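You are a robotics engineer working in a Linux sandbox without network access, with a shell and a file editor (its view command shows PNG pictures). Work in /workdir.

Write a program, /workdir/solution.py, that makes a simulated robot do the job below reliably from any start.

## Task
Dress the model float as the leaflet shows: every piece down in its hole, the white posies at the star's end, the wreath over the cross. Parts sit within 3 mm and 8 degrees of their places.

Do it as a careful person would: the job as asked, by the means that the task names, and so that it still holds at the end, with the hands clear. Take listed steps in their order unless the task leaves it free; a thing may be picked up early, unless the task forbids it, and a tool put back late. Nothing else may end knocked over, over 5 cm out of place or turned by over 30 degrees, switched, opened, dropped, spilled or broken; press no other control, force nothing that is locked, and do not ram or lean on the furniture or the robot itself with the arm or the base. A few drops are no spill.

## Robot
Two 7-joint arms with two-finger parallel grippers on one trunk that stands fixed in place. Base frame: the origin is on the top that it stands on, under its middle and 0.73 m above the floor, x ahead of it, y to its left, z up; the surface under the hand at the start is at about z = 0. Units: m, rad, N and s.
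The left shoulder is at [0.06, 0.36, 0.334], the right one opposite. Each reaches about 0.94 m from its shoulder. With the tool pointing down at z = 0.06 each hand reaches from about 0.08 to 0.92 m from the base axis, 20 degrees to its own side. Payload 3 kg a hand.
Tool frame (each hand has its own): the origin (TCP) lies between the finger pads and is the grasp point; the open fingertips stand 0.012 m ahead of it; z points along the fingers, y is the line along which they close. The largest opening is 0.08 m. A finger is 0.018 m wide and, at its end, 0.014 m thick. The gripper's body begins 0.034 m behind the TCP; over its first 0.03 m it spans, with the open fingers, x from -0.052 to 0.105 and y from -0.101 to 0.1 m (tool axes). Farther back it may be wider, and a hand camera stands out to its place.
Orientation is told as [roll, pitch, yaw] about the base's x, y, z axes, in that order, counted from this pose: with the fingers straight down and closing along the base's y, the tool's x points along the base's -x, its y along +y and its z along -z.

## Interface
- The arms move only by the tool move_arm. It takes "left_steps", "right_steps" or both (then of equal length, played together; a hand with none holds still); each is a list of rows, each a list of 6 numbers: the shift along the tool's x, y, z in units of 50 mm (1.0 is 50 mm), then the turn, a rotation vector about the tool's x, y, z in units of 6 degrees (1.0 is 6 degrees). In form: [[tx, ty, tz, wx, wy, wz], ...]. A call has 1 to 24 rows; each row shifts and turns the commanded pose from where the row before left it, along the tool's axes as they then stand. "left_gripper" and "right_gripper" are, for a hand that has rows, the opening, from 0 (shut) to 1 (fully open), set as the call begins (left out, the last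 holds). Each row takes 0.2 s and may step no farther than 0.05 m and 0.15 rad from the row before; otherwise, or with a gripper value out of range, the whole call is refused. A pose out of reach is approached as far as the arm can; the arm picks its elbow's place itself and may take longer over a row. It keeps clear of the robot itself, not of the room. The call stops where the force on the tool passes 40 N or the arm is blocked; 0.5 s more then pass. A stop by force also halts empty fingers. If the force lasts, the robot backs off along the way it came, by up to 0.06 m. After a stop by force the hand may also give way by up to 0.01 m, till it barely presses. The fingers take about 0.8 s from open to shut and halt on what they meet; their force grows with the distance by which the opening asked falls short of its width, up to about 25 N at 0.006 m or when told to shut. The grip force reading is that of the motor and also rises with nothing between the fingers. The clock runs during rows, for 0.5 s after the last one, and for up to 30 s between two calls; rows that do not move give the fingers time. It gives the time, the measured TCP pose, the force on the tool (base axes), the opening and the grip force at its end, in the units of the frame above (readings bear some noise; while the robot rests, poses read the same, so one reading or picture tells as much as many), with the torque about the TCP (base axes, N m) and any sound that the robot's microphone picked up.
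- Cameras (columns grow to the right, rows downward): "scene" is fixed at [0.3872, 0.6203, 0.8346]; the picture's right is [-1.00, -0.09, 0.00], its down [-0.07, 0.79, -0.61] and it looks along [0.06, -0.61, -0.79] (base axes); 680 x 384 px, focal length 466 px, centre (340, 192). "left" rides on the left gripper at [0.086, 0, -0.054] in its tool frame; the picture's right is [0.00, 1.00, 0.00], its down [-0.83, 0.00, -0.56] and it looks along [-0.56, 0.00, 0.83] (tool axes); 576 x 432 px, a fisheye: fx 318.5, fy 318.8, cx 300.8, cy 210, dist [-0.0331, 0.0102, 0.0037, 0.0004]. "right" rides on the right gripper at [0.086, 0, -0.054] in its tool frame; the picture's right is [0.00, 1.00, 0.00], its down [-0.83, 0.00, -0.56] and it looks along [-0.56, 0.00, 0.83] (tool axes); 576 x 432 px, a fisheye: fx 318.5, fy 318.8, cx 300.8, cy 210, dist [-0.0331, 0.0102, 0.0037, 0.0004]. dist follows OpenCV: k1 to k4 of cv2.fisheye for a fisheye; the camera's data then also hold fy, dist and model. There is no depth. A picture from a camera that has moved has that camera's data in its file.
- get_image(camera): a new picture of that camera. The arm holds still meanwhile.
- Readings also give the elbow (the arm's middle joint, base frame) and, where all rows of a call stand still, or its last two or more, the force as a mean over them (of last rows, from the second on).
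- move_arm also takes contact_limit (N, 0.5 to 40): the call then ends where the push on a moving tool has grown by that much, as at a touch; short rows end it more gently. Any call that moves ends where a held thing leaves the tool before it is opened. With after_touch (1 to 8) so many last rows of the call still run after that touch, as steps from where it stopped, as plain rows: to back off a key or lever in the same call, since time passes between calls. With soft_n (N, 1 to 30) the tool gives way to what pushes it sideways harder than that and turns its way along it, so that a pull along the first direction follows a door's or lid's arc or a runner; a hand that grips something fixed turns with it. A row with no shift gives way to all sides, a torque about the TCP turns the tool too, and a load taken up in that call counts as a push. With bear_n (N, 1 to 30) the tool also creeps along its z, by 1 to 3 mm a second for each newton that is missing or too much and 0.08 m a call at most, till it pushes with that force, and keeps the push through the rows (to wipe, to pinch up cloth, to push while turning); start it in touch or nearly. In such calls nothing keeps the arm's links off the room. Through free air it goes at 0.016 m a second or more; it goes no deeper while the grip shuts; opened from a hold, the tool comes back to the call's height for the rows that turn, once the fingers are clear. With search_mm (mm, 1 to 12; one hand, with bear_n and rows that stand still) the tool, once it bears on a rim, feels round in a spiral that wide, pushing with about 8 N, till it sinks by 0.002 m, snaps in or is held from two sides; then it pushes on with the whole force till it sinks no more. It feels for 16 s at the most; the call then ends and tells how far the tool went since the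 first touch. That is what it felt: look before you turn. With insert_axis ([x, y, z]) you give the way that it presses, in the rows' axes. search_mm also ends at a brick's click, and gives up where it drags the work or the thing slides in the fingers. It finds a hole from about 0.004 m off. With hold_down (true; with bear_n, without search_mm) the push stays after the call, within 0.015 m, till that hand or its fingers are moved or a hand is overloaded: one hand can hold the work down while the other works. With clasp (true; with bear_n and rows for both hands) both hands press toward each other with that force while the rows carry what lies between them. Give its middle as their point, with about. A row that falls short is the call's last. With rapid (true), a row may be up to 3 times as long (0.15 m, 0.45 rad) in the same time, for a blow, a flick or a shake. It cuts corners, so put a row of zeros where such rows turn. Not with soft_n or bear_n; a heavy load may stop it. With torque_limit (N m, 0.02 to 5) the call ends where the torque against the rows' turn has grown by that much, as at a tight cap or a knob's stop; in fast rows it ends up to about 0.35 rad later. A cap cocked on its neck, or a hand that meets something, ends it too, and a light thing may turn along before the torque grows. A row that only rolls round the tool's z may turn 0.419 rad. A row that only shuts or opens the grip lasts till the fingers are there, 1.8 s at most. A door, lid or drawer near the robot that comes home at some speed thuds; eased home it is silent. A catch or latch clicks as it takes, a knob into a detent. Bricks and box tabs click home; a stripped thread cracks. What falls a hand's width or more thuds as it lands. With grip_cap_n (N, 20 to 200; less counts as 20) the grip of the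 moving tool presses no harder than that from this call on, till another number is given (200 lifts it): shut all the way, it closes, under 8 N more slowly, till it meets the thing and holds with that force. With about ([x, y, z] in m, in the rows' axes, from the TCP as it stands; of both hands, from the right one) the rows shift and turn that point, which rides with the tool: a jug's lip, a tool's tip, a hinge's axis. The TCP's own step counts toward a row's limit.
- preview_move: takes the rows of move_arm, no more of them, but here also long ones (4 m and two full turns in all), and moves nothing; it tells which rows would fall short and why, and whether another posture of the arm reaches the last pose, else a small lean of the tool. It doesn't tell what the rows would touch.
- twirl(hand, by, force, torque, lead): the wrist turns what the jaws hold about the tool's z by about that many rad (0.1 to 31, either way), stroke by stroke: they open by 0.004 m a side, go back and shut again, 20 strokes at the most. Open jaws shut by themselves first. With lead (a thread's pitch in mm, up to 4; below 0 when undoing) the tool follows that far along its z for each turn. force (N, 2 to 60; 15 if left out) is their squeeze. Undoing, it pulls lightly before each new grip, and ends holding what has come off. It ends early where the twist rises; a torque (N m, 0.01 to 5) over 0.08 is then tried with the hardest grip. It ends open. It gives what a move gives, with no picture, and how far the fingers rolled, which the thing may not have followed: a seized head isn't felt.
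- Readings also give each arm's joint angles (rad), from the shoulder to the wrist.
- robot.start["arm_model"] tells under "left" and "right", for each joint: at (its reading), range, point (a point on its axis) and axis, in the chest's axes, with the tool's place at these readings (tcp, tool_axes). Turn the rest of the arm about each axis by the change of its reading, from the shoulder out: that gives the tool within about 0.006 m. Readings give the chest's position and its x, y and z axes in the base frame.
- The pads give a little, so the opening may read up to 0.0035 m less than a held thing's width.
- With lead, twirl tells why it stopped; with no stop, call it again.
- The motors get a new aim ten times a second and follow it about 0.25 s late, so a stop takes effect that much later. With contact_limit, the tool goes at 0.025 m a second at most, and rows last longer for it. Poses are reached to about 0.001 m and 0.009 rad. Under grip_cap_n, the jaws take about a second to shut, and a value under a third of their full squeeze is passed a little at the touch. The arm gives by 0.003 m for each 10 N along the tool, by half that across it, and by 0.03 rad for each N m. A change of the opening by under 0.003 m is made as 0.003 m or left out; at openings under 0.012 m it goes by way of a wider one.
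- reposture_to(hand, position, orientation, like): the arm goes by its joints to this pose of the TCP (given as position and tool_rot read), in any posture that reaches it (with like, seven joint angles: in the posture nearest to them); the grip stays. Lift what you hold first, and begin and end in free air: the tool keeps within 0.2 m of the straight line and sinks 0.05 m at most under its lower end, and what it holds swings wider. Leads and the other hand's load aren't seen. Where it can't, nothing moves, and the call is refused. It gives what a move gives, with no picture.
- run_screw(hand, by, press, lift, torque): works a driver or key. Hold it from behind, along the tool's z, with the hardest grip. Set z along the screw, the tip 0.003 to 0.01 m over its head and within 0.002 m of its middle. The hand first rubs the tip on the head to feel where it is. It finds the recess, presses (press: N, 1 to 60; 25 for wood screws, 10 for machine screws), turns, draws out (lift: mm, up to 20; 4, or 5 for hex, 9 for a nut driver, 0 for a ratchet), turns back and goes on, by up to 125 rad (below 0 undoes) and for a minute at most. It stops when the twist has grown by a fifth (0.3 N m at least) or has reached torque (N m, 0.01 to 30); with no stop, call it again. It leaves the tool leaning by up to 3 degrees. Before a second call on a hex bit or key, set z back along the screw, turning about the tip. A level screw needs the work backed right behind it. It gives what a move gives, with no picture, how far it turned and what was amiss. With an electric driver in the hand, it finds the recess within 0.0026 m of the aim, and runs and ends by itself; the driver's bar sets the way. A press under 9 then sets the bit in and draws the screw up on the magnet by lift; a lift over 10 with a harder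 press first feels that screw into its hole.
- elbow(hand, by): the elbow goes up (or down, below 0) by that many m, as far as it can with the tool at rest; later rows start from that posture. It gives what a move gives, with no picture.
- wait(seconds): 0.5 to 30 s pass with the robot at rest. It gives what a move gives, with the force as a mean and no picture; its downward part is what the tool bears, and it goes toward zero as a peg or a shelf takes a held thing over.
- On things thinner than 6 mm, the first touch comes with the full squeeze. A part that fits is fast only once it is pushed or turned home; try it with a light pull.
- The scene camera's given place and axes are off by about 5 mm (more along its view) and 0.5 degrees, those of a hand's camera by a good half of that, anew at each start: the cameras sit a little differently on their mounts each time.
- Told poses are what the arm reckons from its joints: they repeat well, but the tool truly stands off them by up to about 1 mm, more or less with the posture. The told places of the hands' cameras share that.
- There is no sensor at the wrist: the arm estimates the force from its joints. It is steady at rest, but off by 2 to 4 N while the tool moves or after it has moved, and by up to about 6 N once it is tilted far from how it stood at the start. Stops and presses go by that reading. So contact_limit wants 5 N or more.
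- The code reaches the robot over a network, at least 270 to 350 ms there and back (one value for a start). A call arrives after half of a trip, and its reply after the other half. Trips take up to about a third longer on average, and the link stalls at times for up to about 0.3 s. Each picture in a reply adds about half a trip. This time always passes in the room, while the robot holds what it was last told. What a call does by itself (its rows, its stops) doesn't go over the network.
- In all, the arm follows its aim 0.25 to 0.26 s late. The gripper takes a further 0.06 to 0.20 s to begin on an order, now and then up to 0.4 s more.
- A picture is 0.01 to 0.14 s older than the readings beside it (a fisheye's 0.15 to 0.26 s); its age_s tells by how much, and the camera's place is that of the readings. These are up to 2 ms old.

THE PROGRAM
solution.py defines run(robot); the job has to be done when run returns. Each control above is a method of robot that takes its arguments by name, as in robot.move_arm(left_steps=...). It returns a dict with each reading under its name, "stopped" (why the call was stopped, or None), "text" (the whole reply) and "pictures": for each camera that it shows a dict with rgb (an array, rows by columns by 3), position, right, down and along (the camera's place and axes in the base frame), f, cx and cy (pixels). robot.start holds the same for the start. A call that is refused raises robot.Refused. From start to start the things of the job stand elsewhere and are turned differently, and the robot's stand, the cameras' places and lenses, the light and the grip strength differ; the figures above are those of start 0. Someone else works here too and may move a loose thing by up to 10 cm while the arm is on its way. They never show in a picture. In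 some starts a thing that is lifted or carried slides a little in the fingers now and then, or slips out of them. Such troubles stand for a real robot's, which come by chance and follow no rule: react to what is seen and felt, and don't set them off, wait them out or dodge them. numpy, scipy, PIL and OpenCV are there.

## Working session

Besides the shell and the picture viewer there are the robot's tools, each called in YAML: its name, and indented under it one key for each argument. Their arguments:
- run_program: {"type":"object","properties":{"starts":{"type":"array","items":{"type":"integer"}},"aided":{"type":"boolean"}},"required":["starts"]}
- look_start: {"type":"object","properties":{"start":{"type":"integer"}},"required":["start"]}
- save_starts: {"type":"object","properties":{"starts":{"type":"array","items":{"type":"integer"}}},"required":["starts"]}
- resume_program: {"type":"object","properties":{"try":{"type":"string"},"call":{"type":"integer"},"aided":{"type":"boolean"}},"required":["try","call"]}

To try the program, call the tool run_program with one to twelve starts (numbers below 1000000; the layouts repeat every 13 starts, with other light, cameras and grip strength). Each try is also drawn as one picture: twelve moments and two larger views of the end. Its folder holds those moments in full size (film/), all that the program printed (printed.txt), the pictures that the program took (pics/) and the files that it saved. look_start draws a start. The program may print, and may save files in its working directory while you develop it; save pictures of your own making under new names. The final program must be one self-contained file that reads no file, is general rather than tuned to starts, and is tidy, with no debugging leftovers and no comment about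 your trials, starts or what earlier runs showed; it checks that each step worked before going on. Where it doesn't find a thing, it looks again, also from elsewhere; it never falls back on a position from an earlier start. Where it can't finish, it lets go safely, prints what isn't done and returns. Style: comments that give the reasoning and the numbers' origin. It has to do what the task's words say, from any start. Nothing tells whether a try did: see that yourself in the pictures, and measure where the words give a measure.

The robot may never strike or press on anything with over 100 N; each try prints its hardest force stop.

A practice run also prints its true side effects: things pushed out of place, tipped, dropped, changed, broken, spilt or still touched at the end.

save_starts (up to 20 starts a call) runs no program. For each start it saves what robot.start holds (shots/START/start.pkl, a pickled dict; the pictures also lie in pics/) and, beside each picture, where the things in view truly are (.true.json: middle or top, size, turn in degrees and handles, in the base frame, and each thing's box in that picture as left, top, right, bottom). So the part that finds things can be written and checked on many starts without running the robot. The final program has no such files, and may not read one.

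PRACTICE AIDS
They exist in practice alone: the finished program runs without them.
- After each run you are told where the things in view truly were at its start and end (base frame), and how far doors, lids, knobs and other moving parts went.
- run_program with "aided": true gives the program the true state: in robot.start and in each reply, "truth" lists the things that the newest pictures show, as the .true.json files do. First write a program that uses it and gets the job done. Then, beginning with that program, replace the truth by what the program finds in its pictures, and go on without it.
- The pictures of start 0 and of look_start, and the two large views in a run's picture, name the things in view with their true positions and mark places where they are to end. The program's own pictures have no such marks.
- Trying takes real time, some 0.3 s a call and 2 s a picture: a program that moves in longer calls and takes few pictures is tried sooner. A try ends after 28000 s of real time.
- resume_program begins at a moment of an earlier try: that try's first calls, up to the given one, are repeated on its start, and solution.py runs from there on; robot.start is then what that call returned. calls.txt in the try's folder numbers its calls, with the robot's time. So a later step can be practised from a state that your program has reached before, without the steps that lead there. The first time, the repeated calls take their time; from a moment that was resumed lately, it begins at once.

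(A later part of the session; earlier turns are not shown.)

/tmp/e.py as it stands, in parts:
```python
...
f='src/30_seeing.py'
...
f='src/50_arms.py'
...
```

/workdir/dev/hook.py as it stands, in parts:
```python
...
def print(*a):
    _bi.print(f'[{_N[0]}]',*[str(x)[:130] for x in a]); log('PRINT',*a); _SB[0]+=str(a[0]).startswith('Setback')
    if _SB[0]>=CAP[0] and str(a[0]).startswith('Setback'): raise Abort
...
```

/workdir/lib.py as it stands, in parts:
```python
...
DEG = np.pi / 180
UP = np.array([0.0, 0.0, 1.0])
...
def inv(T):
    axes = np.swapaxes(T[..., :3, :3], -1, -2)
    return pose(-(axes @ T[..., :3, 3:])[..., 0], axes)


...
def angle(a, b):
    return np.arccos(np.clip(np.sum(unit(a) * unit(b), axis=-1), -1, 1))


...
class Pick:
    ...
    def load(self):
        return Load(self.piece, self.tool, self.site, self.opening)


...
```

```bash
cd /workdir && cat src/50_arms.py && cat dev/hook.py && cat dev/slides2.py && cat build.sh
```

```text
# ---------------------------------------------------------------- arms

LINK = 0.058  # the radius of the arm's links and joints


class Arm:
    """One arm with its hand and camera. Both arms share `readings`, the newest reply."""

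    # An elbow-up posture with the wrist in the middle of its range, and how much each joint is drawn to it.
    REST = np.array([0, 0, 0, 2.1, 0, 1.1, -0.785])
    PULL = np.array([0.1, 0.2, 0.5, 0.2, 0.5, 0.3, 0.0])

    def __init__(self, robot, side, readings):
        self.robot, self.side, self.readings = robot, side, readings
        self.sign = 1 if side == "left" else -1
        model = robot.start["arm_model"][side]
        chest = pose(readings["chest position"], np.array(readings["chest axes"]).T)
        self.at, self.range = np.array(model["at"]), np.array(model["range"])
        self.points, self.axes = carry(chest, np.array(model["point"])), unit(np.array(model["axis"]) @ chest[:3, :3].T)
        self.tool_at = chest @ pose(model["tcp"], rot(turn_of(np.array(model["tool_axes"]).T)))
        self.mount = np.eye(4)    # how far the camera sits off its place
        self.calibrated = False
        self.white = np.ones(3)   # the table's colour in this camera
        self.load = None          # the piece in the fingers
        self.other = None

    def reading(self, name):
        return np.array(self.readings[f"{self.side}_{name}"])

    @property
    def tool(self):
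        return pose(self.reading("position"), Rotation.from_euler("xyz", self.reading("tool_rot")).as_matrix() @ FINGERS_DOWN)

    @property
    def joints(self):
        return self.reading("joint angles")

    @property
    def width(self):
        return float(self.reading("width"))

    def forward(self, q):
        """For n postures: the tool's poses, and the points and directions of the joints' axes."""
        R, t, points, axes = np.eye(3), np.zeros((len(q), 3)), [], []
        for point, axis, change in zip(self.points, self.axes, (q - self.at).T[:, :, None, None]):
            points.append(R @ point + t)
            axes.append(R @ axis + 0 * t)
            cross = np.cross(np.eye(3), axis)
            R = R @ (np.eye(3) + np.sin(change) * cross + (1 - np.cos(change)) * (cross @ cross))
            t = points[-1] - R @ point
        return pose(t, R) @ self.tool_at, np.stack(points, 1), np.stack(axes, 1)

    def solve(self, tools, near=None, swivel=0.0):
        """Postures for these tool poses, and how far each stays from a joint's end (below 0: out of reach).

        They are the nearest to the postures `near`, or else to the rest posture. `swivel` draws
        the third joint toward that reading, which lays the elbow over to one side.
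        """
        rest = self.REST + np.eye(7)[2] * swivel
        if near is None:
            q = np.tile(rest, (len(tools), 1))
            q[:, 0] = self.turn_toward(spot(tools, (0, 0, -0.2))) - swivel
            q[:, 6] += self.twist(self.forward(q)[0], tools)
        else:
            q = np.array(np.broadcast_to(near, (len(tools), 7)))
        low, high = self.range[:, 0] + 0.05, self.range[:, 1] - 0.05
        draws = near is None or swivel != 0
        for left in range(30 if draws else 14, -1, -1):
            now, points, axes = self.forward(q)
            # A radian counts as 0.3 m; the damping keeps the steps small near a stretched or folded arm.
            miss = np.hstack([tools[:, :3, 3] - now[:, :3, 3], 0.3 * turn_of(tools[:, :3, :3] @ np.swapaxes(now[:, :3, :3], 1, 2))])
            drawn = draws and left > 6
            if left == 0 or not drawn and np.abs(miss).max(initial=0) < 0.05 * MM:
                break
            slopes = np.concatenate([np.cross(axes, now[:, None, :3, 3] - points), 0.3 * axes], 2)
            drift = (rest - q) * self.PULL * 0.3 * drawn
            wanted = miss - np.einsum("nij,ni->nj", slopes, drift)
            step = drift + (slopes @ np.linalg.solve(np.swapaxes(slopes, 1, 2) @ slopes + 5e-4 * np.eye(6), wanted[..., None]))[..., 0]
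            q = q + step / np.maximum(1, np.abs(step).max(1) / 0.4)[:, None]
            q[:, :6] = np.clip(q[:, :6], low[:6], high[:6])
        if draws:
            q[:, 6] = (q[:, 6] - self.REST[6] + np.pi) % (2 * np.pi) - np.pi + self.REST[6]
        spare = np.minimum(q - self.range[:, 0], self.range[:, 1] - q).min(1)
        return q, np.where(np.linalg.norm(miss, axis=1) < 1.5 * MM, spare, -1.0)

    def turn_toward(self, points):
        """The first joint's reading at which the arm points at these places."""
        out = points - self.points[0]
        return np.arctan2(out[..., 1], out[..., 0]) * np.sign(self.axes[0, 2])

    def twist(self, now, tools):
        """The last joint's turn that best brings the tool's x axis round to where it is wanted."""
        x = np.einsum("nij,ni->nj", swing(now[:, :3, 2], tools[:, :3, 2]) @ now[:, :3, :3], tools[:, :3, 0])
        return np.arctan2(x[:, 1], x[:, 0]) * np.sign(self.axes[6] @ self.tool_at[:3, 2])

    def balls(self, q):
        """Centres of balls of radius LINK that cover the arm from the wrist back; the first seven lie below the elbow."""
        tools, p, a = self.forward(q)
        p, a = np.swapaxes(p, 0, 1), np.swapaxes(a, 0, 1)
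        along = unit(a[4] * np.sum(a[4] * (p[4] - p[3]), -1, keepdims=True))  # the two arms count this joint opposite ways
        forearm = [p[4] - along * back + a[5] * side for back, side in ((0, 0), (0, 0.072), (0.08, 0.062), (0.16, 0.03), (0.23, 0), (0.3, 0))]
        knuckles = [p[joint] + a[joint] * side * half for joint, half in ((3, 0.055), (1, 0.07)) for side in (-1, 1)]
        return np.stack([spot(tools, (0, 0, -0.22)), *forearm, *knuckles, *(p[1] + (p[2] - p[1]) * share for share in (0.3, 0.55, 0.8))], 1)

    def order(self, control, **arguments):
        try:
            self.readings.update(getattr(self.robot, control)(**arguments))
        except self.robot.Refused as refusal:
            raise Hitch(f"the {self.side} arm's order was refused: {refusal}")
        stopped = self.readings["stopped"]
        if stopped and self.load and "left the tool" in stopped:
            self.readings.update(self.robot.wait(seconds=1))  # the opening tells, once the fingers have shut
        return stopped

    def follow(self, goals, step=0.045, opening=None, preview=True, **options):
        """Move straight from goal to goal. Gives why the arm was stopped, or None.

        An arm that falls short strays from its way, so the rows are previewed first.
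        """
        goals = list(goals)
        if opening is not None:
            options[self.side + "_gripper"] = float(np.clip(opening / OPEN, 0, 1))
        while goals:
            rows, at = [], self.tool  # a call's rows count from where the tool is
            while goals and len(rows) < 24:
                whole = inv(at) @ goals[0]
                count = int(max(np.linalg.norm(whole[:3, 3]) / step, np.linalg.norm(turn_of(whole[:3, :3])) / 0.14)) + 1
                end = between(at, goals[0], 1 / count) if count > 1 else goals.pop(0)
                change, at = inv(at) @ end, end
                rows.append(np.r_[change[:3, 3] / (50 * MM), turn_of(change[:3, :3]) / (6 * DEG)].tolist())
            steps = {self.side + "_steps": rows}
            if preview and "short by" in self.robot.preview_move(**steps)["text"]:
                raise Hitch(f"the {self.side} hand can't get there from its posture")
            if stopped := self.order("move_arm", **steps, **options):
                return stopped
            if not self.is_at(at, 12 * MM):
                return "it has strayed from its way"
        return None

    def expect_free(self, stopped):
        if stopped:
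            raise Trouble(f"the {self.side} hand didn't get to its aim: {stopped}")

    def is_at(self, goal, within):
        miss = inv(goal) @ self.tool
        return np.linalg.norm(miss[:3, 3]) < within and np.linalg.norm(turn_of(miss[:3, :3])) < within / 0.12

    def grip(self, opening):
        self.follow([self.tool], opening=opening, preview=False)

    def withdraw(self, goal, step=0.006):
        """Go back the way that the hand came, slowly, so that a pin or a finger slides out without catching."""
        self.follow([goal], step, preview=False)

    def feel_to(self, goals, step=0.02):
        """Move through the goals till the hand touches something. 6 N is just over the force reading's drift."""
        self.follow(goals, step, contact_limit=6)
        return self.is_at(goals[-1], 3 * MM)

    def feel_for_hole(self):
        """Bear on a rim and feel round it in a spiral, straight down whichever way the hand leans."""
        self.order("move_arm", **{self.side + "_steps": [[0] * 6] * 3}, bear_n=8, search_mm=4,
                   insert_axis=(-UP @ self.tool[:3, :3]).tolist())

    def turn_joints(self, q):
        """Go to a posture with all joints turning evenly. Rows would let the elbow drift, so they are the second choice."""
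        way = self.forward(np.linspace(self.joints, q, 17))[0]
        places = way[:, :3, 3]
        bulge = np.linalg.norm(places - np.linspace(places[0], places[-1], 17), axis=1).max()
        if bulge > 0.15 or places[:, 2].min() < places[[0, -1], 2].min() - 0.04:  # the robot allows 0.2 and 0.05
            self.turn_joints((self.joints + q) / 2)
            self.turn_joints(q)
            return
        try:
            stopped = self.order("reposture_to", hand=self.side, position=places[-1].tolist(), like=q.tolist(),
                                 orientation=Rotation.from_matrix(way[-1, :3, :3] @ FINGERS_DOWN).as_euler("xyz").tolist())
        except Hitch:
            stopped = self.follow(way[1:])
        self.expect_free(stopped)

    def look(self):
        other_hand = Thing("hand", Model(gripper_solids(self.other.width), spacing=None), self.other.tool)
        self.readings.update(self.robot.get_image(camera=self.side))
        return View(self.readings["pictures"][self.side], self.mount, self.white, self.tool, self.width, [other_hand])

    @property
    def held(self):
        """The load in the base frame."""
        return Thing(self.load.kind, self.load.model, self.tool @ self.load.T)

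# ---- dev hook
import pickle as _pk, time as _tm, sys as _sys, builtins as _bi, functools as _ft
np.set_printoptions(precision=2,suppress=True,linewidth=220)
_log=open('log.txt','w',buffering=1)
def log(*a): _bi.print(*a,file=_log)
def print(*a):
    _bi.print(f'[{_N[0]}]',*[str(x)[:130] for x in a]); log('PRINT',*a); _SB[0]+=str(a[0]).startswith('Setback')
    if _SB[0]>=CAP[0] and str(a[0]).startswith('Setback'): raise Abort
_order=Arm.order; _look=Arm.look; _N=[0,0]; _J=[None]; _TR=[None]
def _o(self,control,**k):
    if self.readings['t']>CAP[1]: raise Abort
    _N[0]+=1
    try: st=_order(self,control,**k)
    except Hitch as e: log(f'    [{_N[0]}] REFUSED',self.side,control,self.joints.round(1),np.round(k.get('like',0),1),str(e)[-90:]); raise
    r=self.readings
    if 'like' in k and np.abs(self.joints-k['like']).max()>.1: log('    OTHER POSTURE',self.joints.round(2),np.round(k['like'],2))
    if st and self.load and 'left the tool' in st: _N[0]+=1
    rows=k.get(self.side+'_steps',[]); opt={a.replace(self.side+'_','')[:4]:(round(b,2) if isinstance(b,float) else b) for a,b in k.items() if not a.endswith('_steps') and a not in('like','position','orientation','hand','insert_axis')}
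    log(f"    [{_N[0]}] t{r['t']:.0f} {self.side[0]} {control[:4]} n{len(rows)}",*[f'{a}={b}' for a,b in opt.items()],(self.tool[:3,3]*1e3).round(1),'q',self.joints.round(1),'F',self.reading('force').round(0),'w%.1f'%(self.width*1e3),(st or '')[:110].replace('the force on the tool changed by as much as was asked','TOUCH').split(';')[0], r['text'][r['text'].find('search'):][:200] if 'search_mm' in k else '', 'SOUND '+str(r.get('sound')) if r.get('sound') else '')
    return st
def _l(self,*a,**k):
    _N[0]+=1; _N[1]+=1; r=self.robot.get_image
    class P:
        def get_image(s,**kw):
            x=r(**kw); _N[1]>1 or log(list(x),x['stopped']); p=dict(x['pictures'][self.side]); p['reading']={a:b for a,b in {**self.readings,**x}.items() if a not in('pictures','truth','arm_model','text')}; p['truth']=_TR[0]=x.get('truth'); p['mount']=self.mount.copy(); p['white']=self.white.copy(); p['side']=self.side
            p['load']=None if self.load is None else (self.load.kind,self.load.T,self.load.gripped)
            S=_J[0].scene; p['things']=[(t.kind,t.T,t.slack is FLAT) for t in S.things] if S else []
            q=dict(p); q['rgb']=cv2.imencode('.png',np.asarray(p['rgb']))[1]; _pk.dump(q,open('v%03d.pkl'%_N[1],'wb')); return x
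    keep=self.robot; self.robot=P()
    try: v=_look(self,*a,**k)
    finally: self.robot=keep
    v.name='v%03d'%_N[1]; log(f'    [{_N[0]}] look',self.side,v.name); return v
_follow=Arm.follow
def _fo(self,goals,*a,**k):
    if k.get('preview',True):
        rb=self.robot
        class P:
            Refused=rb.Refused
            def __getattr__(s,n): return getattr(rb,n)
            def preview_move(s,**kw):
                _N[0]+=1; r=rb.preview_move(**kw)
                if 'every row is in reach' not in r['text']: log(f'    [{_N[0]}] PREVIEW',r['text'][:330])
                return r
        self.robot=P()
        try: return _follow(self,goals,*a,**k)
        finally: self.robot=rb
    return _follow(self,goals,*a,**k)
Arm.follow=_fo
_fp=find_path
def find_path(arm,q,heights):
    try: return _fp(arm,q,heights)
    except Hitch: log('    NOPATH',arm.side,arm.joints.round(1),q.round(1)); raise
class Abort(BaseException): pass
CAP=[14,3000]; _SB=[0]
Arm.order=_o; Arm.look=_l
_NAME={id(m):k for k,m in [*MODELS.items(),('float',FLOAT),('board',BOARD),('leaflet',LEAFLET)]}
_fit=Fit.__init__
def _f(self,model,T,views,*a,**k):
    _fit(self,model,T,views,*a,**k)
    f=_sys._getframe(1); who=f.f_code.co_name
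    if who=='fit': who=f.f_back.f_code.co_name
    if who in('rate','<genexpr>') or self.count==0: return
    c=spot(self.T,model.centre); d=(c-spot(T,model.centre))*1e3; tr=''
    for t in _TR[0] or []:
        if _NAME[id(model)].split()[-1] in t['name'] and np.linalg.norm(c-t['centre'])<.02: tr='true-err %s'%((c-t['centre'])*1e3).round(1)
    log(f'      fit {who} {_NAME[id(model)]} n{self.count} s{self.support:.2f} w{self.weakest:.2f} d{d.round(1)} r{(turn_of(self.T[:3,:3]@T[:3,:3].T)/DEG).round(1)}',tr)
Fit.__init__=_f
def _d(x):
    if isinstance(x,Pick): return f"<{x.piece.kind} {(x.piece.centre*1e3).round()} {x.arm.side} {x.site.role}{x.site.height*1e3:.0f} m{x.margin*1e3:.1f} tilt{angle(x.tool[:3,2],-UP)/DEG:.0f} op{x.opening*1e3:.0f} sk{angle(squareness(x.site,x.piece.T[:3,:3],x.tool[:3,:3]),x.tool[:3,1])/DEG:.0f} ptilt{angle(x.piece.T[:3,2],UP)/DEG:.0f}>"
    if isinstance(x,Push): return f"<PUSH {x.piece.kind} {(x.piece.centre*1e3).round()} {x.arm.side} by {(x.stroke*1e3).round()} z{x.tool[2,3]*1e3:.0f} op{x.opening*1e3:.0f} merit{x.merit:.1f}>"
    if isinstance(x,Arm): return x.side
    if isinstance(x,Place): return f'{x.kind}@{(x.T[:2,3]*1e3).round()}'
    if isinstance(x,np.ndarray) and x.shape==(3,): return str((x*1e3).round())
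    if isinstance(x,Thing): return f'{x.kind}{(x.centre*1e3).round()}'
    return ''
def _wrap(name):
    fn=getattr(Job,name,None)
    if fn is None: return
    def w(self,*a,**k):
        _J[0]=self; t=_tm.process_time()
        if name not in('choose_pick','choose_push','choose_rescue','find_load','run'): log('>',name,*map(_d,a))
        r=fn(self,*a,**k)
        if name=='run': import resource; print('END cpu %.0f rss %d MB t %.0f'%(_tm.process_time(),resource.getrusage(0).ru_maxrss/1024,self.arms[0].readings['t']))
        if name=='search': S=self.scene; log('  searched: missing',{k:S.missing(k) for k in MODELS if S.missing(k)},[_d(p)+('' if p.slack is FLAT else 'FREE')+' %.2f'%p.support for p in S.loose if np.linalg.norm(p.centre-a[0])<.1])
        if name in('choose_pick','choose_push'): log('  chose',_d(r),'%.1fs'%(_tm.process_time()-t))
        if name=='choose_rescue' and r: log('  RESCUE',_d(r))
        if name=='find_load': L=a[0].load; log('      load',L.kind,(L.T[:3,3]*1e3).round(1),L.T[:3,2].round(3),'doubts',L.doubts)
        if name=='tune': log('  mount',(a[0].mount[:3,3]*1e3).round(1),(turn_of(a[0].mount[:3,:3])/DEG).round(2))
        if name=='survey':
            S=self.scene; log('  scene float',(S.float.T[:2,3]*1e3).round(),round(np.arctan2(S.float.T[1,0],S.float.T[0,0])/DEG,1),'boards',len(S.boards),'seated',len(S.seated),'missing',{k:S.missing(k) for k in MODELS if S.missing(k)},'odd',[_d(p)+('' if p.slack is FLAT else 'FREE') for p in S.loose if p.T[2,2]<.99],'cpu %.0f'%(_tm.process_time()-t))
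        return r
    setattr(Job,name,w)
for _n in 'run survey tune choose_pick take hand_over seat find_load lay_down push search choose_push choose_clearing choose_rescue let_go inspect'.split(): _wrap(_n)
_run=run
def run(robot):
    try: _run(robot)
    except Abort: _bi.print('ABORTED at',_N[0],'t',_J[0].arms[0].readings['t'],'seated',len(_J[0].scene.seated))
from dev.util import *
import sys
E=load('/tmp/events.pkl'); TAB=load('dev/scene0.pkl')[0]
def both(run,n):
    v=rv(run,n); kind,T,G=v.p['load']; model=MODELS[kind]; tool=v.tool; things=things_of(v)
    c=spot(tool@T,model.centre)
    others=[o for o in things if np.linalg.norm(o.centre-c)<o.model.radius+model.radius]
    firm=Fit(model,tool@G,[v],FIRM,tool,others,spreads=(5,2.5,1.5))
    b=[Backdrop(v,TAB,things)]
    spread=np.array([7*MM,0,11*MM,0,12*DEG,0])
    slides=RANDOM.normal(size=(2000,6))*spread; slides[::2,4]*=4
    for count,share in((8,.25),(5,0)):
        poses=tool@pose(slides[:,:3],rot(slides[:,3:]))@G
        top=np.argsort(-judge(b,model,poses,every=2)[0])[:count]
        slides=np.repeat(slides[top],60,0)+RANDOM.normal(size=(60*count,6))*spread*share
    fits=[Fit(model,P,[v],SLID,tool,others,spreads=(6,4,2.5,1.5)) for P in [*poses[top],tool@G]]
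    for f in [firm,*fits]: f.total,f.mean,f.views=np.ravel(judge(b,model,f.T[None]))
    return v,kind,G,firm,fits
if __name__=='__main__':
    R=[]
    for k,e in enumerate(E):
        if e[0]=='020_start61' and e[2]=='candlestick' and e[1] not in(116,119,147,187,190): continue
        v,kind,G,firm,fits=both(*e[:2]); s=max(fits,key=lambda f:f.support)
        m=inv(v.tool@G)@s.T
        print(k,e[0][9:],e[1],kind[:5],'firm s%.2f n%d c%.2f m%.1f | slid s%.2f n%d c%.2f m%.1f  d%.0f a%.0f'%(firm.support,firm.count,firm.total,firm.mean,s.support,s.count,s.total,s.mean,np.linalg.norm(m[:3,3])*1e3,angle(m[:3,2],UP)/DEG),flush=True)
        R.append((k,e,firm,fits))
    pickle.dump(R,open('/tmp/slid2.pkl','wb'))
#!/bin/bash
cd /workdir; cat src/[0-9]*.py > lib.py
if [ "$1" = final ]; then cp lib.py solution.py; elif [ -n "$1" ]; then cat lib.py dev/hook.py > solution.py; [ -f "$1" ] && cat "$1" >> solution.py; fi; true
```

```bash
cd /workdir && cat src/30_seeing.py && sed -n 1,110p src/47_finding.py
```

```text
# ---------------------------------------------------------------- cameras

def gripper_solids(opening):
    """The hand in its tool frame (mm): the robot's data sheet, and side views of one hand by the other."""
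    half = opening / MM / 2
    # Each finger's sections, from its tip back: z, half its width, and its inner and outer face from the pad.
    sections = [((12, 9, 0, 14), (-8, 9, 0, 14)), ((-8, 9, 6, 15), (-18, 10, 6, 21)),
                ((-18, 10, 6, 21), (-28, 10.5, 6, 26.5), (-34, 10.5, 6, 26.5))]
    fingers = [("robot", np.array([(x, s * (half + y), z) for z, width, *faces in part for x in (-width, width) for y in faces]))
               for s in (-1, 1) for part in sections]
    return fingers + [
        ("robot", np.vstack([loft("robot", [(-34, 18.5, 96), (-41, 20, 101), (-95, 21, 104)])[1],
                             lathe("robot", [(-108, 32)])[1]])),                 # palm
        box("robot", (-53, -20), 19, (-92, -48)),                                # the box on its back
        ("robot", np.array([(x, y, z) for x, z in ((98, -46), (111, -66), (86, -84), (72, -63)) for y in (-15, 15)], float)),  # camera
        ("robot", np.array([(x, y, z + t) for x, z in ((28, -98), (80, -70)) for y, t in four(7, 8)], float)),  # its stalk
        box("robot", 20, 95, (-140, -108)),                                      # the wrist's handle
        lathe("robot", [(-265, 47), (-108, 47)], sides=8)]                       # wrist


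# The camera in the tool frame, from the data sheet: it leans 34.2 degrees toward the fingers.
# Its axes are the picture's right, its down and its view.
CAMERA = pose((0.086, 0, -0.054), rot((0, -34.2 * DEG, 0)) @ rot(UP * np.pi / 2))


class View:
    """One picture with its fisheye camera."""

    def __init__(self, picture, mount, white, tool, opening, robot_parts=()):
        self.rgb = np.asarray(picture["rgb"])
        self.focal = float(picture["f"]), float(picture["fy"])
        self.middle = float(picture["cx"]), float(picture["cy"])
        self.dist = [float(k) for k in picture["dist"]]
        self.mount, self.white = mount, white  # the arm's own arrays, so what is learnt later holds here too
        self.tool, self.opening, self.robot_parts = tool, opening, list(robot_parts)
        self.smooth = cv2.GaussianBlur(self.rgb.astype(np.float32), (0, 0), 0.6)

    @property
    def camera(self):
        """It is reckoned from the tool's pose, so that an error of that shifts the fingers and what is seen alike."""
        return self.tool @ CAMERA @ self.mount

    @property
    def eye(self):
        return self.camera[:3, 3]

    def bend(self, theta):
        t2, k = theta * theta, self.dist
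        return 1 + t2 * (k[0] + t2 * (k[1] + t2 * (k[2] + t2 * k[3])))

    def project(self, points):
        camera = self.camera
        return np.stack(self.image_of(*np.moveaxis((points - camera[:3, 3]) @ camera[:3, :3], -1, 0)), -1)

    def image_of(self, x, y, z):
        """Column and row of a point given in the camera's axes."""
        r = np.sqrt(x * x + y * y) + 1e-12
        theta = np.minimum(np.arctan2(r, z), 1.4)
        scale = theta * self.bend(theta) / r
        return x * scale * self.focal[0] + self.middle[0], y * scale * self.focal[1] + self.middle[1]

    def slopes(self, points):
        """Pixels per metre of a point's movement along each base axis: n x 2 x 3."""
        moved = self.project(points[:, None] + np.eye(3) * 1e-5)
        return np.swapaxes(moved - self.project(points)[:, None], 1, 2) / 1e-5

    def rays(self, pixels):
        m = (pixels - self.middle) / self.focal
        theta = reach = np.hypot(m[..., 0], m[..., 1]) + 1e-12
        for _ in range(4):
            theta = reach / self.bend(theta)
        local = np.concatenate([m * (np.sin(theta) / reach)[..., None], np.cos(theta)[..., None]], -1)
        return local @ self.camera[:3, :3].T

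    def inside(self, pixels, border=3):
        return ((pixels > border) & (pixels < np.array(self.rgb.shape[1::-1]) - 1 - border)).all(-1)

    def behind_hand(self, rays, margin):
        """How far the rays go till they meet this camera's own fingers or palm, grown by the margin."""
        origin, rays = spot(inv(self.tool), self.eye), (rays @ self.tool[:3, :3]).astype(np.float32) + 1e-9
        depth = np.full(len(rays), np.inf)
        for _, corners in gripper_solids(self.opening)[:6] + [box("robot", 21, 103, (-60, -35))]:
            a = (corners.min(0) * MM - margin - origin).astype(np.float32) / rays
            b = (corners.max(0) * MM + margin - origin).astype(np.float32) / rays
            enter, leave = np.minimum(a, b).max(1), np.maximum(a, b).min(1)
            depth = np.where((enter < leave) & (enter > 0), np.minimum(depth, enter), depth)
        return depth


# ---------------------------------------------------------------- fitting outlines

# How far a fit may move a thing (three shifts, three turns) that rests on a known level, and one that leans on something.
FLAT = np.array([4 * MM, 4 * MM, 1e-6, 1e-6, 1e-6, 10 * DEG])
FREE = np.array([4 * MM] * 3 + [10 * DEG] * 3)


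class Thing:
    def __init__(self, kind, model, T, slack=FLAT):
        self.kind, self.model, self.T, self.slack = kind, model, T, slack

    @property
    def centre(self):
        return spot(self.T, self.model.centre)


def outline(view, model, T, others, step):
    """Points (model frame) where the picture must show an edge, with the edge's normal and its roughness in pixels."""
    eye = view.eye
    a, b, n1, n2, rough = np.swapaxes(model.edges, 0, 1)
    to_eye = spot(inv(T), eye) - a
    front1, front2 = (n1 * to_eye).sum(1) > 0, (n2 * to_eye).sum(1) > 0
    drawn = (front1 != front2) | (front1 & ((n1 * n2).sum(1) < 0.75))
    a, b, rough = a[drawn], b[drawn], rough[drawn, 0]
    length = np.linalg.norm(view.project(carry(T, a)) - view.project(carry(T, b)), axis=1)
    count = np.where(length > 0.7, np.ceil(np.minimum(length, 600) / step), 0).astype(int)
    edge = np.repeat(np.arange(len(a)), count)
    share = (np.arange(len(edge)) - np.repeat(np.cumsum(count) - count, count) + 0.5) / count[edge]
    points = a[edge] + (b - a)[edge] * share[:, None]
    pixels = view.project(carry(T, points))
    along = unit(view.project(carry(T, points + unit(b - a)[edge] * 1e-4)) - pixels)
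    keep = view.inside(pixels, 5)
    points, pixels, normals, rough = points[keep], pixels[keep], along[keep, ::-1] * (1, -1), rough[edge[keep]]
    # An edge shows where the two sides of it differ and nothing lies in front of it.
    reach = np.linalg.norm(carry(T, points) - eye, axis=1)
    rays = view.rays(np.vstack([pixels - 0.6 * normals, pixels + 0.6 * normals]))
    depth, material = (v.reshape(2, -1) for v in model.cast(T, eye, rays))
    far = np.minimum(depth, 9)
    keep = (material[0] != material[1]) | (np.abs(far[0] - far[1]) > 5 * MM)
    keep &= (far.max(0) > 0.99 * reach - MM) & (far.min(0) < 1.01 * reach + MM)
    points, pixels, normals, reach, rough = points[keep], pixels[keep], normals[keep], reach[keep], rough[keep]
    rays = view.rays(np.vstack([pixels - 2 * normals, pixels + 2 * normals]))
    cover = view.behind_hand(rays, 1.2 * MM)
    for other in [*others, *view.robot_parts]:
        cover = np.minimum(cover, other.model.cast(other.T, eye, rays)[0] + 3 * MM)
    keep = np.flatnonzero(cover.reshape(2, -1).min(0) > reach)
    keep = keep[np.unique(np.floor(pixels[keep] / (0.6 * step)), axis=0, return_index=True)[1]]
    return points[keep], normals[keep], (rough * view.focal[0] / reach)[keep]


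def find_edges(view, pixels, normals, spread):
    """The offset along each normal to the likeliest colour step within its spread, and how clear that step is (0 to 1)."""
    offsets = np.arange(-2 * spread.max() - 2.5, 2 * spread.max() + 2.6, 0.5)
    along = normals[:, ::-1] * (1, -1)
    line = pixels[:, None] + normals[:, None] * offsets[:, None]
    colour = sum(cv2.remap(view.smooth, (line + side * along[:, None]).astype(np.float32), None, cv2.INTER_CUBIC,
                           borderMode=cv2.BORDER_REPLICATE) for side in (-1, 0, 1)) / 3
    step = np.linalg.norm(colour[:, 2:] - colour[:, :-2], axis=2)
    before, here, after = step[:, :-2], step[:, 1:-1], step[:, 2:]
    # A step of 10 grey levels a pixel stands well over the grain; stronger ones aren't better.
    clear = here ** 2 / (here ** 2 + 10.0 ** 2)
    far = np.abs(offsets[2:-2]) / spread[:, None]
    merit = clear * here ** 0.3 * np.exp(-0.5 * far ** 2) * ((here >= before) & (here > after) & (far < 3.5))
    at = np.arange(len(pixels)), merit.argmax(1)
    peak = 0.25 * (after - before)[at] / np.maximum((2 * here - before - after)[at], 1e-6)
    return offsets[2:-2][at[1]] + np.clip(peak, -0.25, 0.25), clear[at] * (merit[at] > 0)


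def edge_equations(view, points, normals, rough, spread):
    """For outline points in the base frame: their misses, how clear they are, and the misses' slopes with a shift.

    A miss counts in pixels on a smooth edge, and in as much more as a rough one may stand off.
    """
    grain = np.hypot(1, rough)
    miss, clear = find_edges(view, view.project(points), normals, np.hypot(spread, rough))
    return miss / grain, clear, np.einsum("ni,nij->nj", normals, view.slopes(points)) / grain[:, None]


def weight_of(clear):
    """Errors along one outline go together, so a view counts as some 40 points of half a pixel."""
    return clear * min(1.0, 40 / len(clear)) / 0.5 ** 2


def solve_robustly(rows, miss, weight, prior, offset, spread):
    """The step that best removes the misses, with far-off ones discounted."""
    step = np.zeros(len(prior))
    for scale in (2.0, 1.0, 0.6, 0.6):
        w = weight / (1 + ((miss - rows @ step) / (scale * spread)) ** 2) ** 2
        information = rows.T @ (rows * w[:, None]) + np.diag(prior ** -2.0)
        step = np.linalg.solve(information, rows.T @ (w * miss) - offset / prior ** 2)
    return step


class Fit:
    """The pose at which a model's outline best matches the views.

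    The model may leave T by about `slack`: three shifts and three turns in `frame`.
    `support` is the share of the outline that lies on an edge in the pictures, and `weakest`
    that share among the edges that face the worst way: a box that slid along its side keeps the others.
    """

    def __init__(self, model, T, views, slack, frame=None, others=(), spreads=(4, 2, 1.2, 1)):
        frame = pose(spot(T, model.centre)) if frame is None else frame
        self.T, self.support, self.weakest, self.count = T, 0.0, 1.0, 0
        moved = np.zeros(6)
        step = 3 if model.radius < 0.1 else 7
        for spread in spreads:
            parts = []
            for view in views:
                points, normals, rough = outline(view, model, self.T, others, step)
                if len(points) >= 8:
                    points = carry(self.T, points)
                    miss, clear, slope = edge_equations(view, points, normals, rough, spread)
                    lever = np.cross(points - spot(frame, moved[:3]), slope)
                    parts.append((np.hstack([slope @ frame[:3, :3], lever @ frame[:3, :3]]), miss, weight_of(clear), clear))
            if not parts:
                return
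            rows, miss, weight, clear = (np.concatenate(part) for part in zip(*parts))
            change = solve_robustly(rows, miss, weight, slack, moved, spread)
            moved = moved + change
            self.T = frame @ pose(moved[:3], rot(moved[3:])) @ inv(frame) @ T
        on_edge = clear * np.exp(-0.5 * (miss - rows @ change) ** 2)
        facing_way = (unit(rows[:, :2]) @ rot(np.outer(np.arange(0, 180, 15) * DEG, UP))[:, :2, 0].T) ** 4
        self.support, self.count = on_edge.mean(), len(miss)
        self.weakest = ((on_edge @ facing_way + 6) / (facing_way.sum(0) + 6)).min()  # under six points prove nothing


def calibrate(thing, views, mount, others=()):
    """Find a camera's mount error (changed in place) together with the pose of a thing on the table."""
    prior = np.array([4 * MM] * 3 + [0.5 * DEG] * 3 + [0.1, 0.1, 0.3])
    for spread in (6, 4, 3, 2, 1.5, 1, 1):
        parts = []
        for view in views:
            points, normals, rough = outline(view, thing.model, thing.T, others, 5)
            if len(points) >= 30:
                points, axes = carry(thing.T, points), view.camera[:3, :3]
                miss, clear, slope = edge_equations(view, points, normals, rough, spread)
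                yaw = np.cross(points - thing.T[:3, 3], slope)[:, 2:]
                parts.append((np.hstack([-slope @ axes, -np.cross(points - view.eye, slope) @ axes, slope[:, :2], yaw]),
                              miss, 4 * weight_of(clear)))
        if not parts:
            return
        rows, miss, weight = (np.concatenate(part) for part in zip(*parts))
        offset = np.r_[mount[:3, 3], turn_of(mount[:3, :3]), 0, 0, 0]
        change = solve_robustly(rows, miss, weight, prior, offset, spread)
        mount[:] = mount @ pose(change[:3], rot(change[3:6]))
        thing.T = pose(thing.T[:3, 3] + (*change[6:8], 0), rot(UP * change[8]) @ thing.T[:3, :3])


# ---------------------------------------------------------------- finding things by colour and shape

TINT_LOW, TINT_STEP, TINT_COUNT = np.array([-0.2, -1.8, -2.6]), np.array([0.015, 0.025, 0.2]), (114, 96, 18)
HALF_SIZE = np.stack(np.meshgrid(np.arange(288), np.arange(216)), -1).reshape(-1, 2) * 2.0


def likelihoods():
    """For each material and each tint, the logarithm of that tint's likelihood."""
    tint = np.indices(TINT_COUNT, np.float32).reshape(3, -1).T * np.float32(TINT_STEP) + np.float32(TINT_LOW)
    table = {}
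    for name, (*mean, s_red, s_blue, s_light, red_blue, red_light, blue_light) in COLOURS.items():
        red, blue, light = (tint - np.float32(mean)).T
        far = (((red - red_blue * blue - red_light * light) / s_red) ** 2
               + ((blue - blue_light * light) / s_blue) ** 2 + (light / s_light) ** 2)
        # Student's t with 6 degrees of freedom: its tails take in glints and deep shade.
        table[name] = 0.07 / (s_red * s_blue * s_light) * (1 + far / 6) ** -4.5
    table["anything"] = np.mean(list(table.values()), axis=0)
    table["skirt"] = np.maximum(table["skirt"], table["band"] / 2)  # it has a gilt fringe
    table["walnut"] = np.maximum(table["walnut"], table["hole"])  # in shade it is black
    for metal in ("gold", "silver"):
        table[metal] = np.maximum(table[metal], 5 * (tint[:, 2] > 0.35))  # glints
    table["paper"] = table["robot"] = np.maximum(table["white"], table["anything"])
    # The floor of 0.05 lets a pixel that fits nothing, as on an edge, count for nothing.
    return np.log(np.array([table[name] for name in MATERIAL]) + 0.05).astype(np.float32)


LIKELIHOOD = likelihoods()


def tints(view, white):
    light = np.log(view.smooth[::2, ::2].reshape(-1, 3) * (150 / white) + 8)  # the 8 tames the grain in the dark
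    return np.stack([light[:, 0] - light[:, 1], light[:, 2] - light[:, 1], light.mean(1) - np.log(158)], 1)


def table_colour(views):
    """The table is the least red of the large surfaces; its colour takes the camera's cast out."""
    rgb = np.vstack([view.smooth[::6, ::6].reshape(-1, 3) for view in views])
    rgb = rgb[rgb.min(1) > 40]
    hue = np.log(rgb[:, [0, 2]] / rgb[:, [1]])
    alike = hue[:, 0] < np.percentile(hue[:, 0], 15)
    for _ in range(3):
        alike = np.linalg.norm(hue - np.median(hue[alike], axis=0), axis=1) < 0.04
    return np.exp(np.insert(np.median(hue[alike], axis=0), 1, 0)) * np.median(rgb[alike, 1])


class Backdrop:
    """A view at half size, with how far off and how likely each pixel is by the things known so far."""

    def __init__(self, view, table=None, things=()):
        self.view, self.rays = view, view.rays(HALF_SIZE).astype(np.float32)
        steps = np.clip((tints(view, view.white) - TINT_LOW) / TINT_STEP + 0.5, 0, np.array(TINT_COUNT) - 1)
        self.tint = np.ravel_multi_index(steps.astype(int).T, TINT_COUNT).astype(np.int32)
        self.depth = view.eye[2] / np.maximum(-self.rays[:, 2], 0.05)
        self.known = LIKELIHOOD[MATERIAL["anything"], self.tint]
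        if table is not None:
            on_table = table.inside_by(view.eye + self.rays * self.depth[:, None]) > 0.015
            beyond = np.max([LIKELIHOOD[MATERIAL[name], self.tint] for name in ("table", "floor", "robot")], axis=0)
            self.known = np.where(on_table, LIKELIHOOD[MATERIAL["table"], self.tint], beyond)
        self.depth = np.minimum(self.depth, view.behind_hand(self.rays, 1.5 * MM))
        self.depth[np.linalg.norm(HALF_SIZE - view.middle, axis=1) > 325] = 0  # outside the lens's circle
        for thing in [*view.robot_parts, *things]:
            self.paint(thing)

    def paint(self, thing):
        depth, material = thing.model.cast(thing.T, self.view.eye, self.rays)
        front = depth < self.depth
        self.depth[front], self.known[front] = depth[front], LIKELIHOOD[material[front], self.tint[front]]

    def with_things(self, things):
        more = copy.copy(self)
        more.depth, more.known = self.depth.copy(), self.known.copy()
        for thing in things:
            more.paint(thing)
        return more

    def gain(self, x, y, z, materials, behind):
        """For points in the camera's axes: by how much their materials explain the picture better, and if they show."""
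        column, row = (np.rint(v / 2).astype(np.int32) for v in self.view.image_of(x, y, z))
        pixel = np.clip(row, 0, 215) * 288 + np.clip(column, 0, 287)
        shows = (pixel == row * 288 + column) & (column < 288) & (np.sqrt(x * x + y * y + z * z) < self.depth[pixel] + behind)
        return np.clip(LIKELIHOOD[materials, self.tint[pixel]] - self.known[pixel], -3, 3) * shows, shows

    def gain_at(self, points, materials, behind):
        return self.gain(*carry(inv(self.view.camera), points).T, materials, behind)

    def likelihood_at(self, points, material):
        """How much more the points that show look like this material than like a hole."""
        return np.sum(self.gain_at(points, MATERIAL[material], 3 * MM)[0] - self.gain_at(points, MATERIAL["hole"], 3 * MM)[0])


def judge(backdrops, model, poses, every=1):
    """For each pose: the gain summed over the solid angle that shows, its mean, and how many whole views that is."""
    total, area, views = np.zeros((3, len(poses)))
    for backdrop in backdrops:
        T = (inv(backdrop.view.camera) @ poses).astype(np.float32)
        shown = model.shown[((spot(inv(T), (0, 0, 0)) - model.centre) @ SIDES.T).argmax(1), ::every]
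        points = T[:, :3, :3] @ model.skin[::every].T.astype(np.float32) + T[:, :3, 3:]
        gain, shows = backdrop.gain(*np.swapaxes(points, 0, 1), model.skin_materials[::every], 3 * MM)
        shown = shown / (points * points).sum(1)
        total += (gain * shown).sum(1)
        area += (shows * shown).sum(1)
        views += (shows * shown).sum(1) / shown.sum(1)
    return total, total / np.maximum(area, 1e-9), views


def distinct(poses, totals, count, turns):
    """The best of the poses that differ by 40 degrees or 4 cm, for a thing that has so many like turns about its axis."""
    chosen, totals = [], totals.copy()
    while len(chosen) < count and np.isfinite(totals).any():
```

```bash
cd /workdir && export OMP_NUM_THREADS=1 OPENBLAS_NUM_THREADS=1 && ls /tmp/*.pkl | head -30; python - <<'E'
from dev.util import *
import pickle
R=pickle.load(open('/tmp/slid2.pkl','rb'))
print(len(R))
for k,e,firm,fits in R:
    s=max(fits,key=lambda f:f.support)
    m=inv(firm.T)@s.T
    if s.support>max(firm.support+.1,.5):
        print(k,e[0][9:],e[1],e[2][:5],'firm s%.2f n%d c%.2f| slid s%.2f n%d c%.2f d%.0f a%.0f'%(firm.support,firm.count,firm.total,s.support,s.count,s.total,np.linalg.norm(m[:3,3])*1e3,angle(m[:3,2],UP)/DEG))
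E
```

```text
/tmp/carries.pkl
/tmp/events.pkl
/tmp/found0.pkl
/tmp/found1.pkl
/tmp/found10.pkl
/tmp/found11.pkl
/tmp/found12.pkl
/tmp/found2.pkl
/tmp/found22.pkl
/tmp/found3.pkl
/tmp/found4.pkl
/tmp/found5.pkl
/tmp/found6.pkl
/tmp/found7.pkl
/tmp/found8.pkl
/tmp/ims0.pkl
/tmp/ims1.pkl
/tmp/path_12_107.pkl
/tmp/path_12_110.pkl
/tmp/path_12_111.pkl
/tmp/path_12_229.pkl
/tmp/path_3_134.pkl
/tmp/path_3_226.pkl
/tmp/path_3_269.pkl
/tmp/path_3_287.pkl
/tmp/path_3_289.pkl
/tmp/path_3_291.pkl
/tmp/path_3_294.pkl
/tmp/path_3_297.pkl
/tmp/path_3_306.pkl
87
0 52 150 taper firm s0.41 n73 c0.09| slid s0.56 n78 c0.08 d4 a4
3 52 169 taper firm s0.36 n69 c0.09| slid s0.50 n66 c0.10 d1 a4
4 53 41 candl firm s0.42 n77 c0.09| slid s0.65 n76 c0.09 d5 a3
5 53 42 candl firm s0.29 n207 c0.15| slid s0.82 n177 c0.18 d1 a38
6 53 72 candl firm s0.19 n160 c-0.02| slid s0.62 n165 c0.19 d12 a6
7 53 84 candl firm s0.57 n87 c0.08| slid s0.71 n85 c0.09 d3 a1
11 53 135 white firm s0.63 n239 c0.22| slid s0.73 n244 c0.24 d4 a1
13 53 203 taper firm s0.56 n75 c0.12| slid s0.74 n71 c0.14 d1 a5
14 53 215 cross firm s0.49 n515 c0.68| slid s0.60 n544 c0.62 d6 a4
15 54 47 knock firm s0.62 n172 c0.12| slid s0.73 n168 c0.12 d3 a2
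16 54 83 candl firm s0.49 n81 c0.02| slid s0.69 n75 c0.02 d4 a16
17 54 84 candl firm s0.28 n88 c0.03| slid s0.68 n111 c0.05 d2 a20
22 54 194 taper firm s0.44 n66 c0.08| slid s0.59 n70 c0.09 d1 a3
23 54 203 taper firm s0.61 n68 c0.11| slid s0.77 n78 c0.10 d2 a2
24 55 151 white firm s0.61 n233 c0.22| slid s0.72 n238 c0.24 d4 a1
25 55 167 lante firm s0.41 n192 c0.20| slid s0.64 n209 c0.22 d4 a0
26 55 183 lante firm s0.53 n178 c0.33| slid s0.70 n210 c0.37 d4 a1
28 55 207 taper firm s0.38 n71 c0.12| slid s0.50 n68 c0.11 d4 a1
32 56 191 taper firm s0.59 n68 c0.08| slid s0.75 n71 c0.07 d2 a2
35 57 150 lante firm s0.32 n198 c0.32| slid s0.60 n191 c0.36 d6 a7
36 57 155 lante firm s0.50 n268 c0.39| slid s0.61 n297 c0.40 d3 a5
37 57 159 lante firm s0.54 n207 c0.08| slid s0.65 n175 c0.08 d5 a3
38 57 175 taper firm s0.50 n70 c0.07| slid s0.67 n73 c0.07 d1 a4
39 57 186 taper firm s0.57 n72 c0.09| slid s0.74 n68 c0.08 d0 a4
40 57 193 taper firm s0.63 n67 c0.12| slid s0.75 n73 c0.11 d2 a5
42 58 160 lante firm s0.46 n217 c0.27| slid s0.69 n217 c0.28 d3 a4
43 58 168 lante firm s0.44 n208 c0.14| slid s0.58 n215 c0.15 d3 a1
44 59 133 lante firm s0.54 n212 c0.28| slid s0.68 n225 c0.29 d3 a0
45 59 154 taper firm s0.57 n77 c0.17| slid s0.74 n76 c0.16 d0 a4
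46 59 161 taper firm s0.42 n70 c0.08| slid s0.55 n77 c0.08 d5 a9
47 59 190 cross firm s0.56 n513 c0.56| slid s0.66 n559 c0.58 d7 a5
49 60 37 mound firm s0.39 n181 c0.30| slid s0.51 n199 c0.26 d4 a1
50 60 48 mound firm s0.46 n200 c0.52| slid s0.63 n199 c0.51 d3 a2
51 60 59 knock firm s0.55 n148 c0.03| slid s0.65 n145 c0.05 d1 a18
52 60 60 knock firm s0.56 n150 c0.05| slid s0.81 n148 c0.05 d7 a5
53 60 146 lante firm s0.35 n207 c0.13| slid s0.58 n220 c0.12 d4 a3
54 60 154 lante firm s0.42 n210 c0.13| slid s0.59 n209 c0.10 d2 a1
57 60 190 taper firm s0.44 n73 c0.12| slid s0.60 n79 c0.12 d2 a2
61 61 119 candl firm s0.39 n87 c0.02| slid s0.52 n119 c0.03 d19 a6
81 61 190 candl firm s0.41 n87 c0.04| slid s0.73 n133 c0.12 d5 a57
83 61 294 taper firm s0.54 n75 c0.11| slid s0.66 n82 c0.10 d4 a6
84 61 300 taper firm s0.56 n72 c0.11| slid s0.75 n73 c0.12 d1 a4
85 61 365 taper firm s0.64 n68 c0.07| slid s0.79 n70 c0.05 d0 a5
86 61 366 taper firm s0.00 n0 c0.00| slid s0.67 n31 c0.01 d52 a44
87 62 79 knock firm s0.56 n168 c0.13| slid s0.68 n165 c0.13 d4 a3
88 62 86 knock firm s0.56 n116 c0.16| slid s0.68 n114 c0.15 d3 a3
89 62 140 white firm s0.63 n239 c-0.00| slid s0.73 n250 c-0.00 d4 a1
90 62 231 taper firm s0.60 n74 c0.12| slid s0.82 n78 c0.11 d3 a0
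91 63 117 candl firm s0.41 n88 c-0.01| slid s0.54 n71 c0.02 d1 a9
92 63 196 taper firm s0.64 n70 c0.06| slid s0.74 n65 c0.06 d1 a4
93 63 201 taper firm s0.54 n66 c0.06| slid s0.71 n68 c0.07 d5 a0
96 63 219 taper firm s0.62 n71 c0.11| slid s0.77 n73 c0.10 d2 a1
97 64 94 knock firm s0.64 n170 c0.10| slid s0.79 n167 c0.13 d4 a2
98 64 98 knock firm s0.48 n117 c0.13| slid s0.60 n180 c0.17 d9 a28
100 64 190 lante firm s0.42 n207 c0.11| slid s0.59 n211 c0.10 d2 a3
104 64 254 taper firm s0.62 n84 c0.02| slid s0.76 n85 c0.03 d2 a14
```

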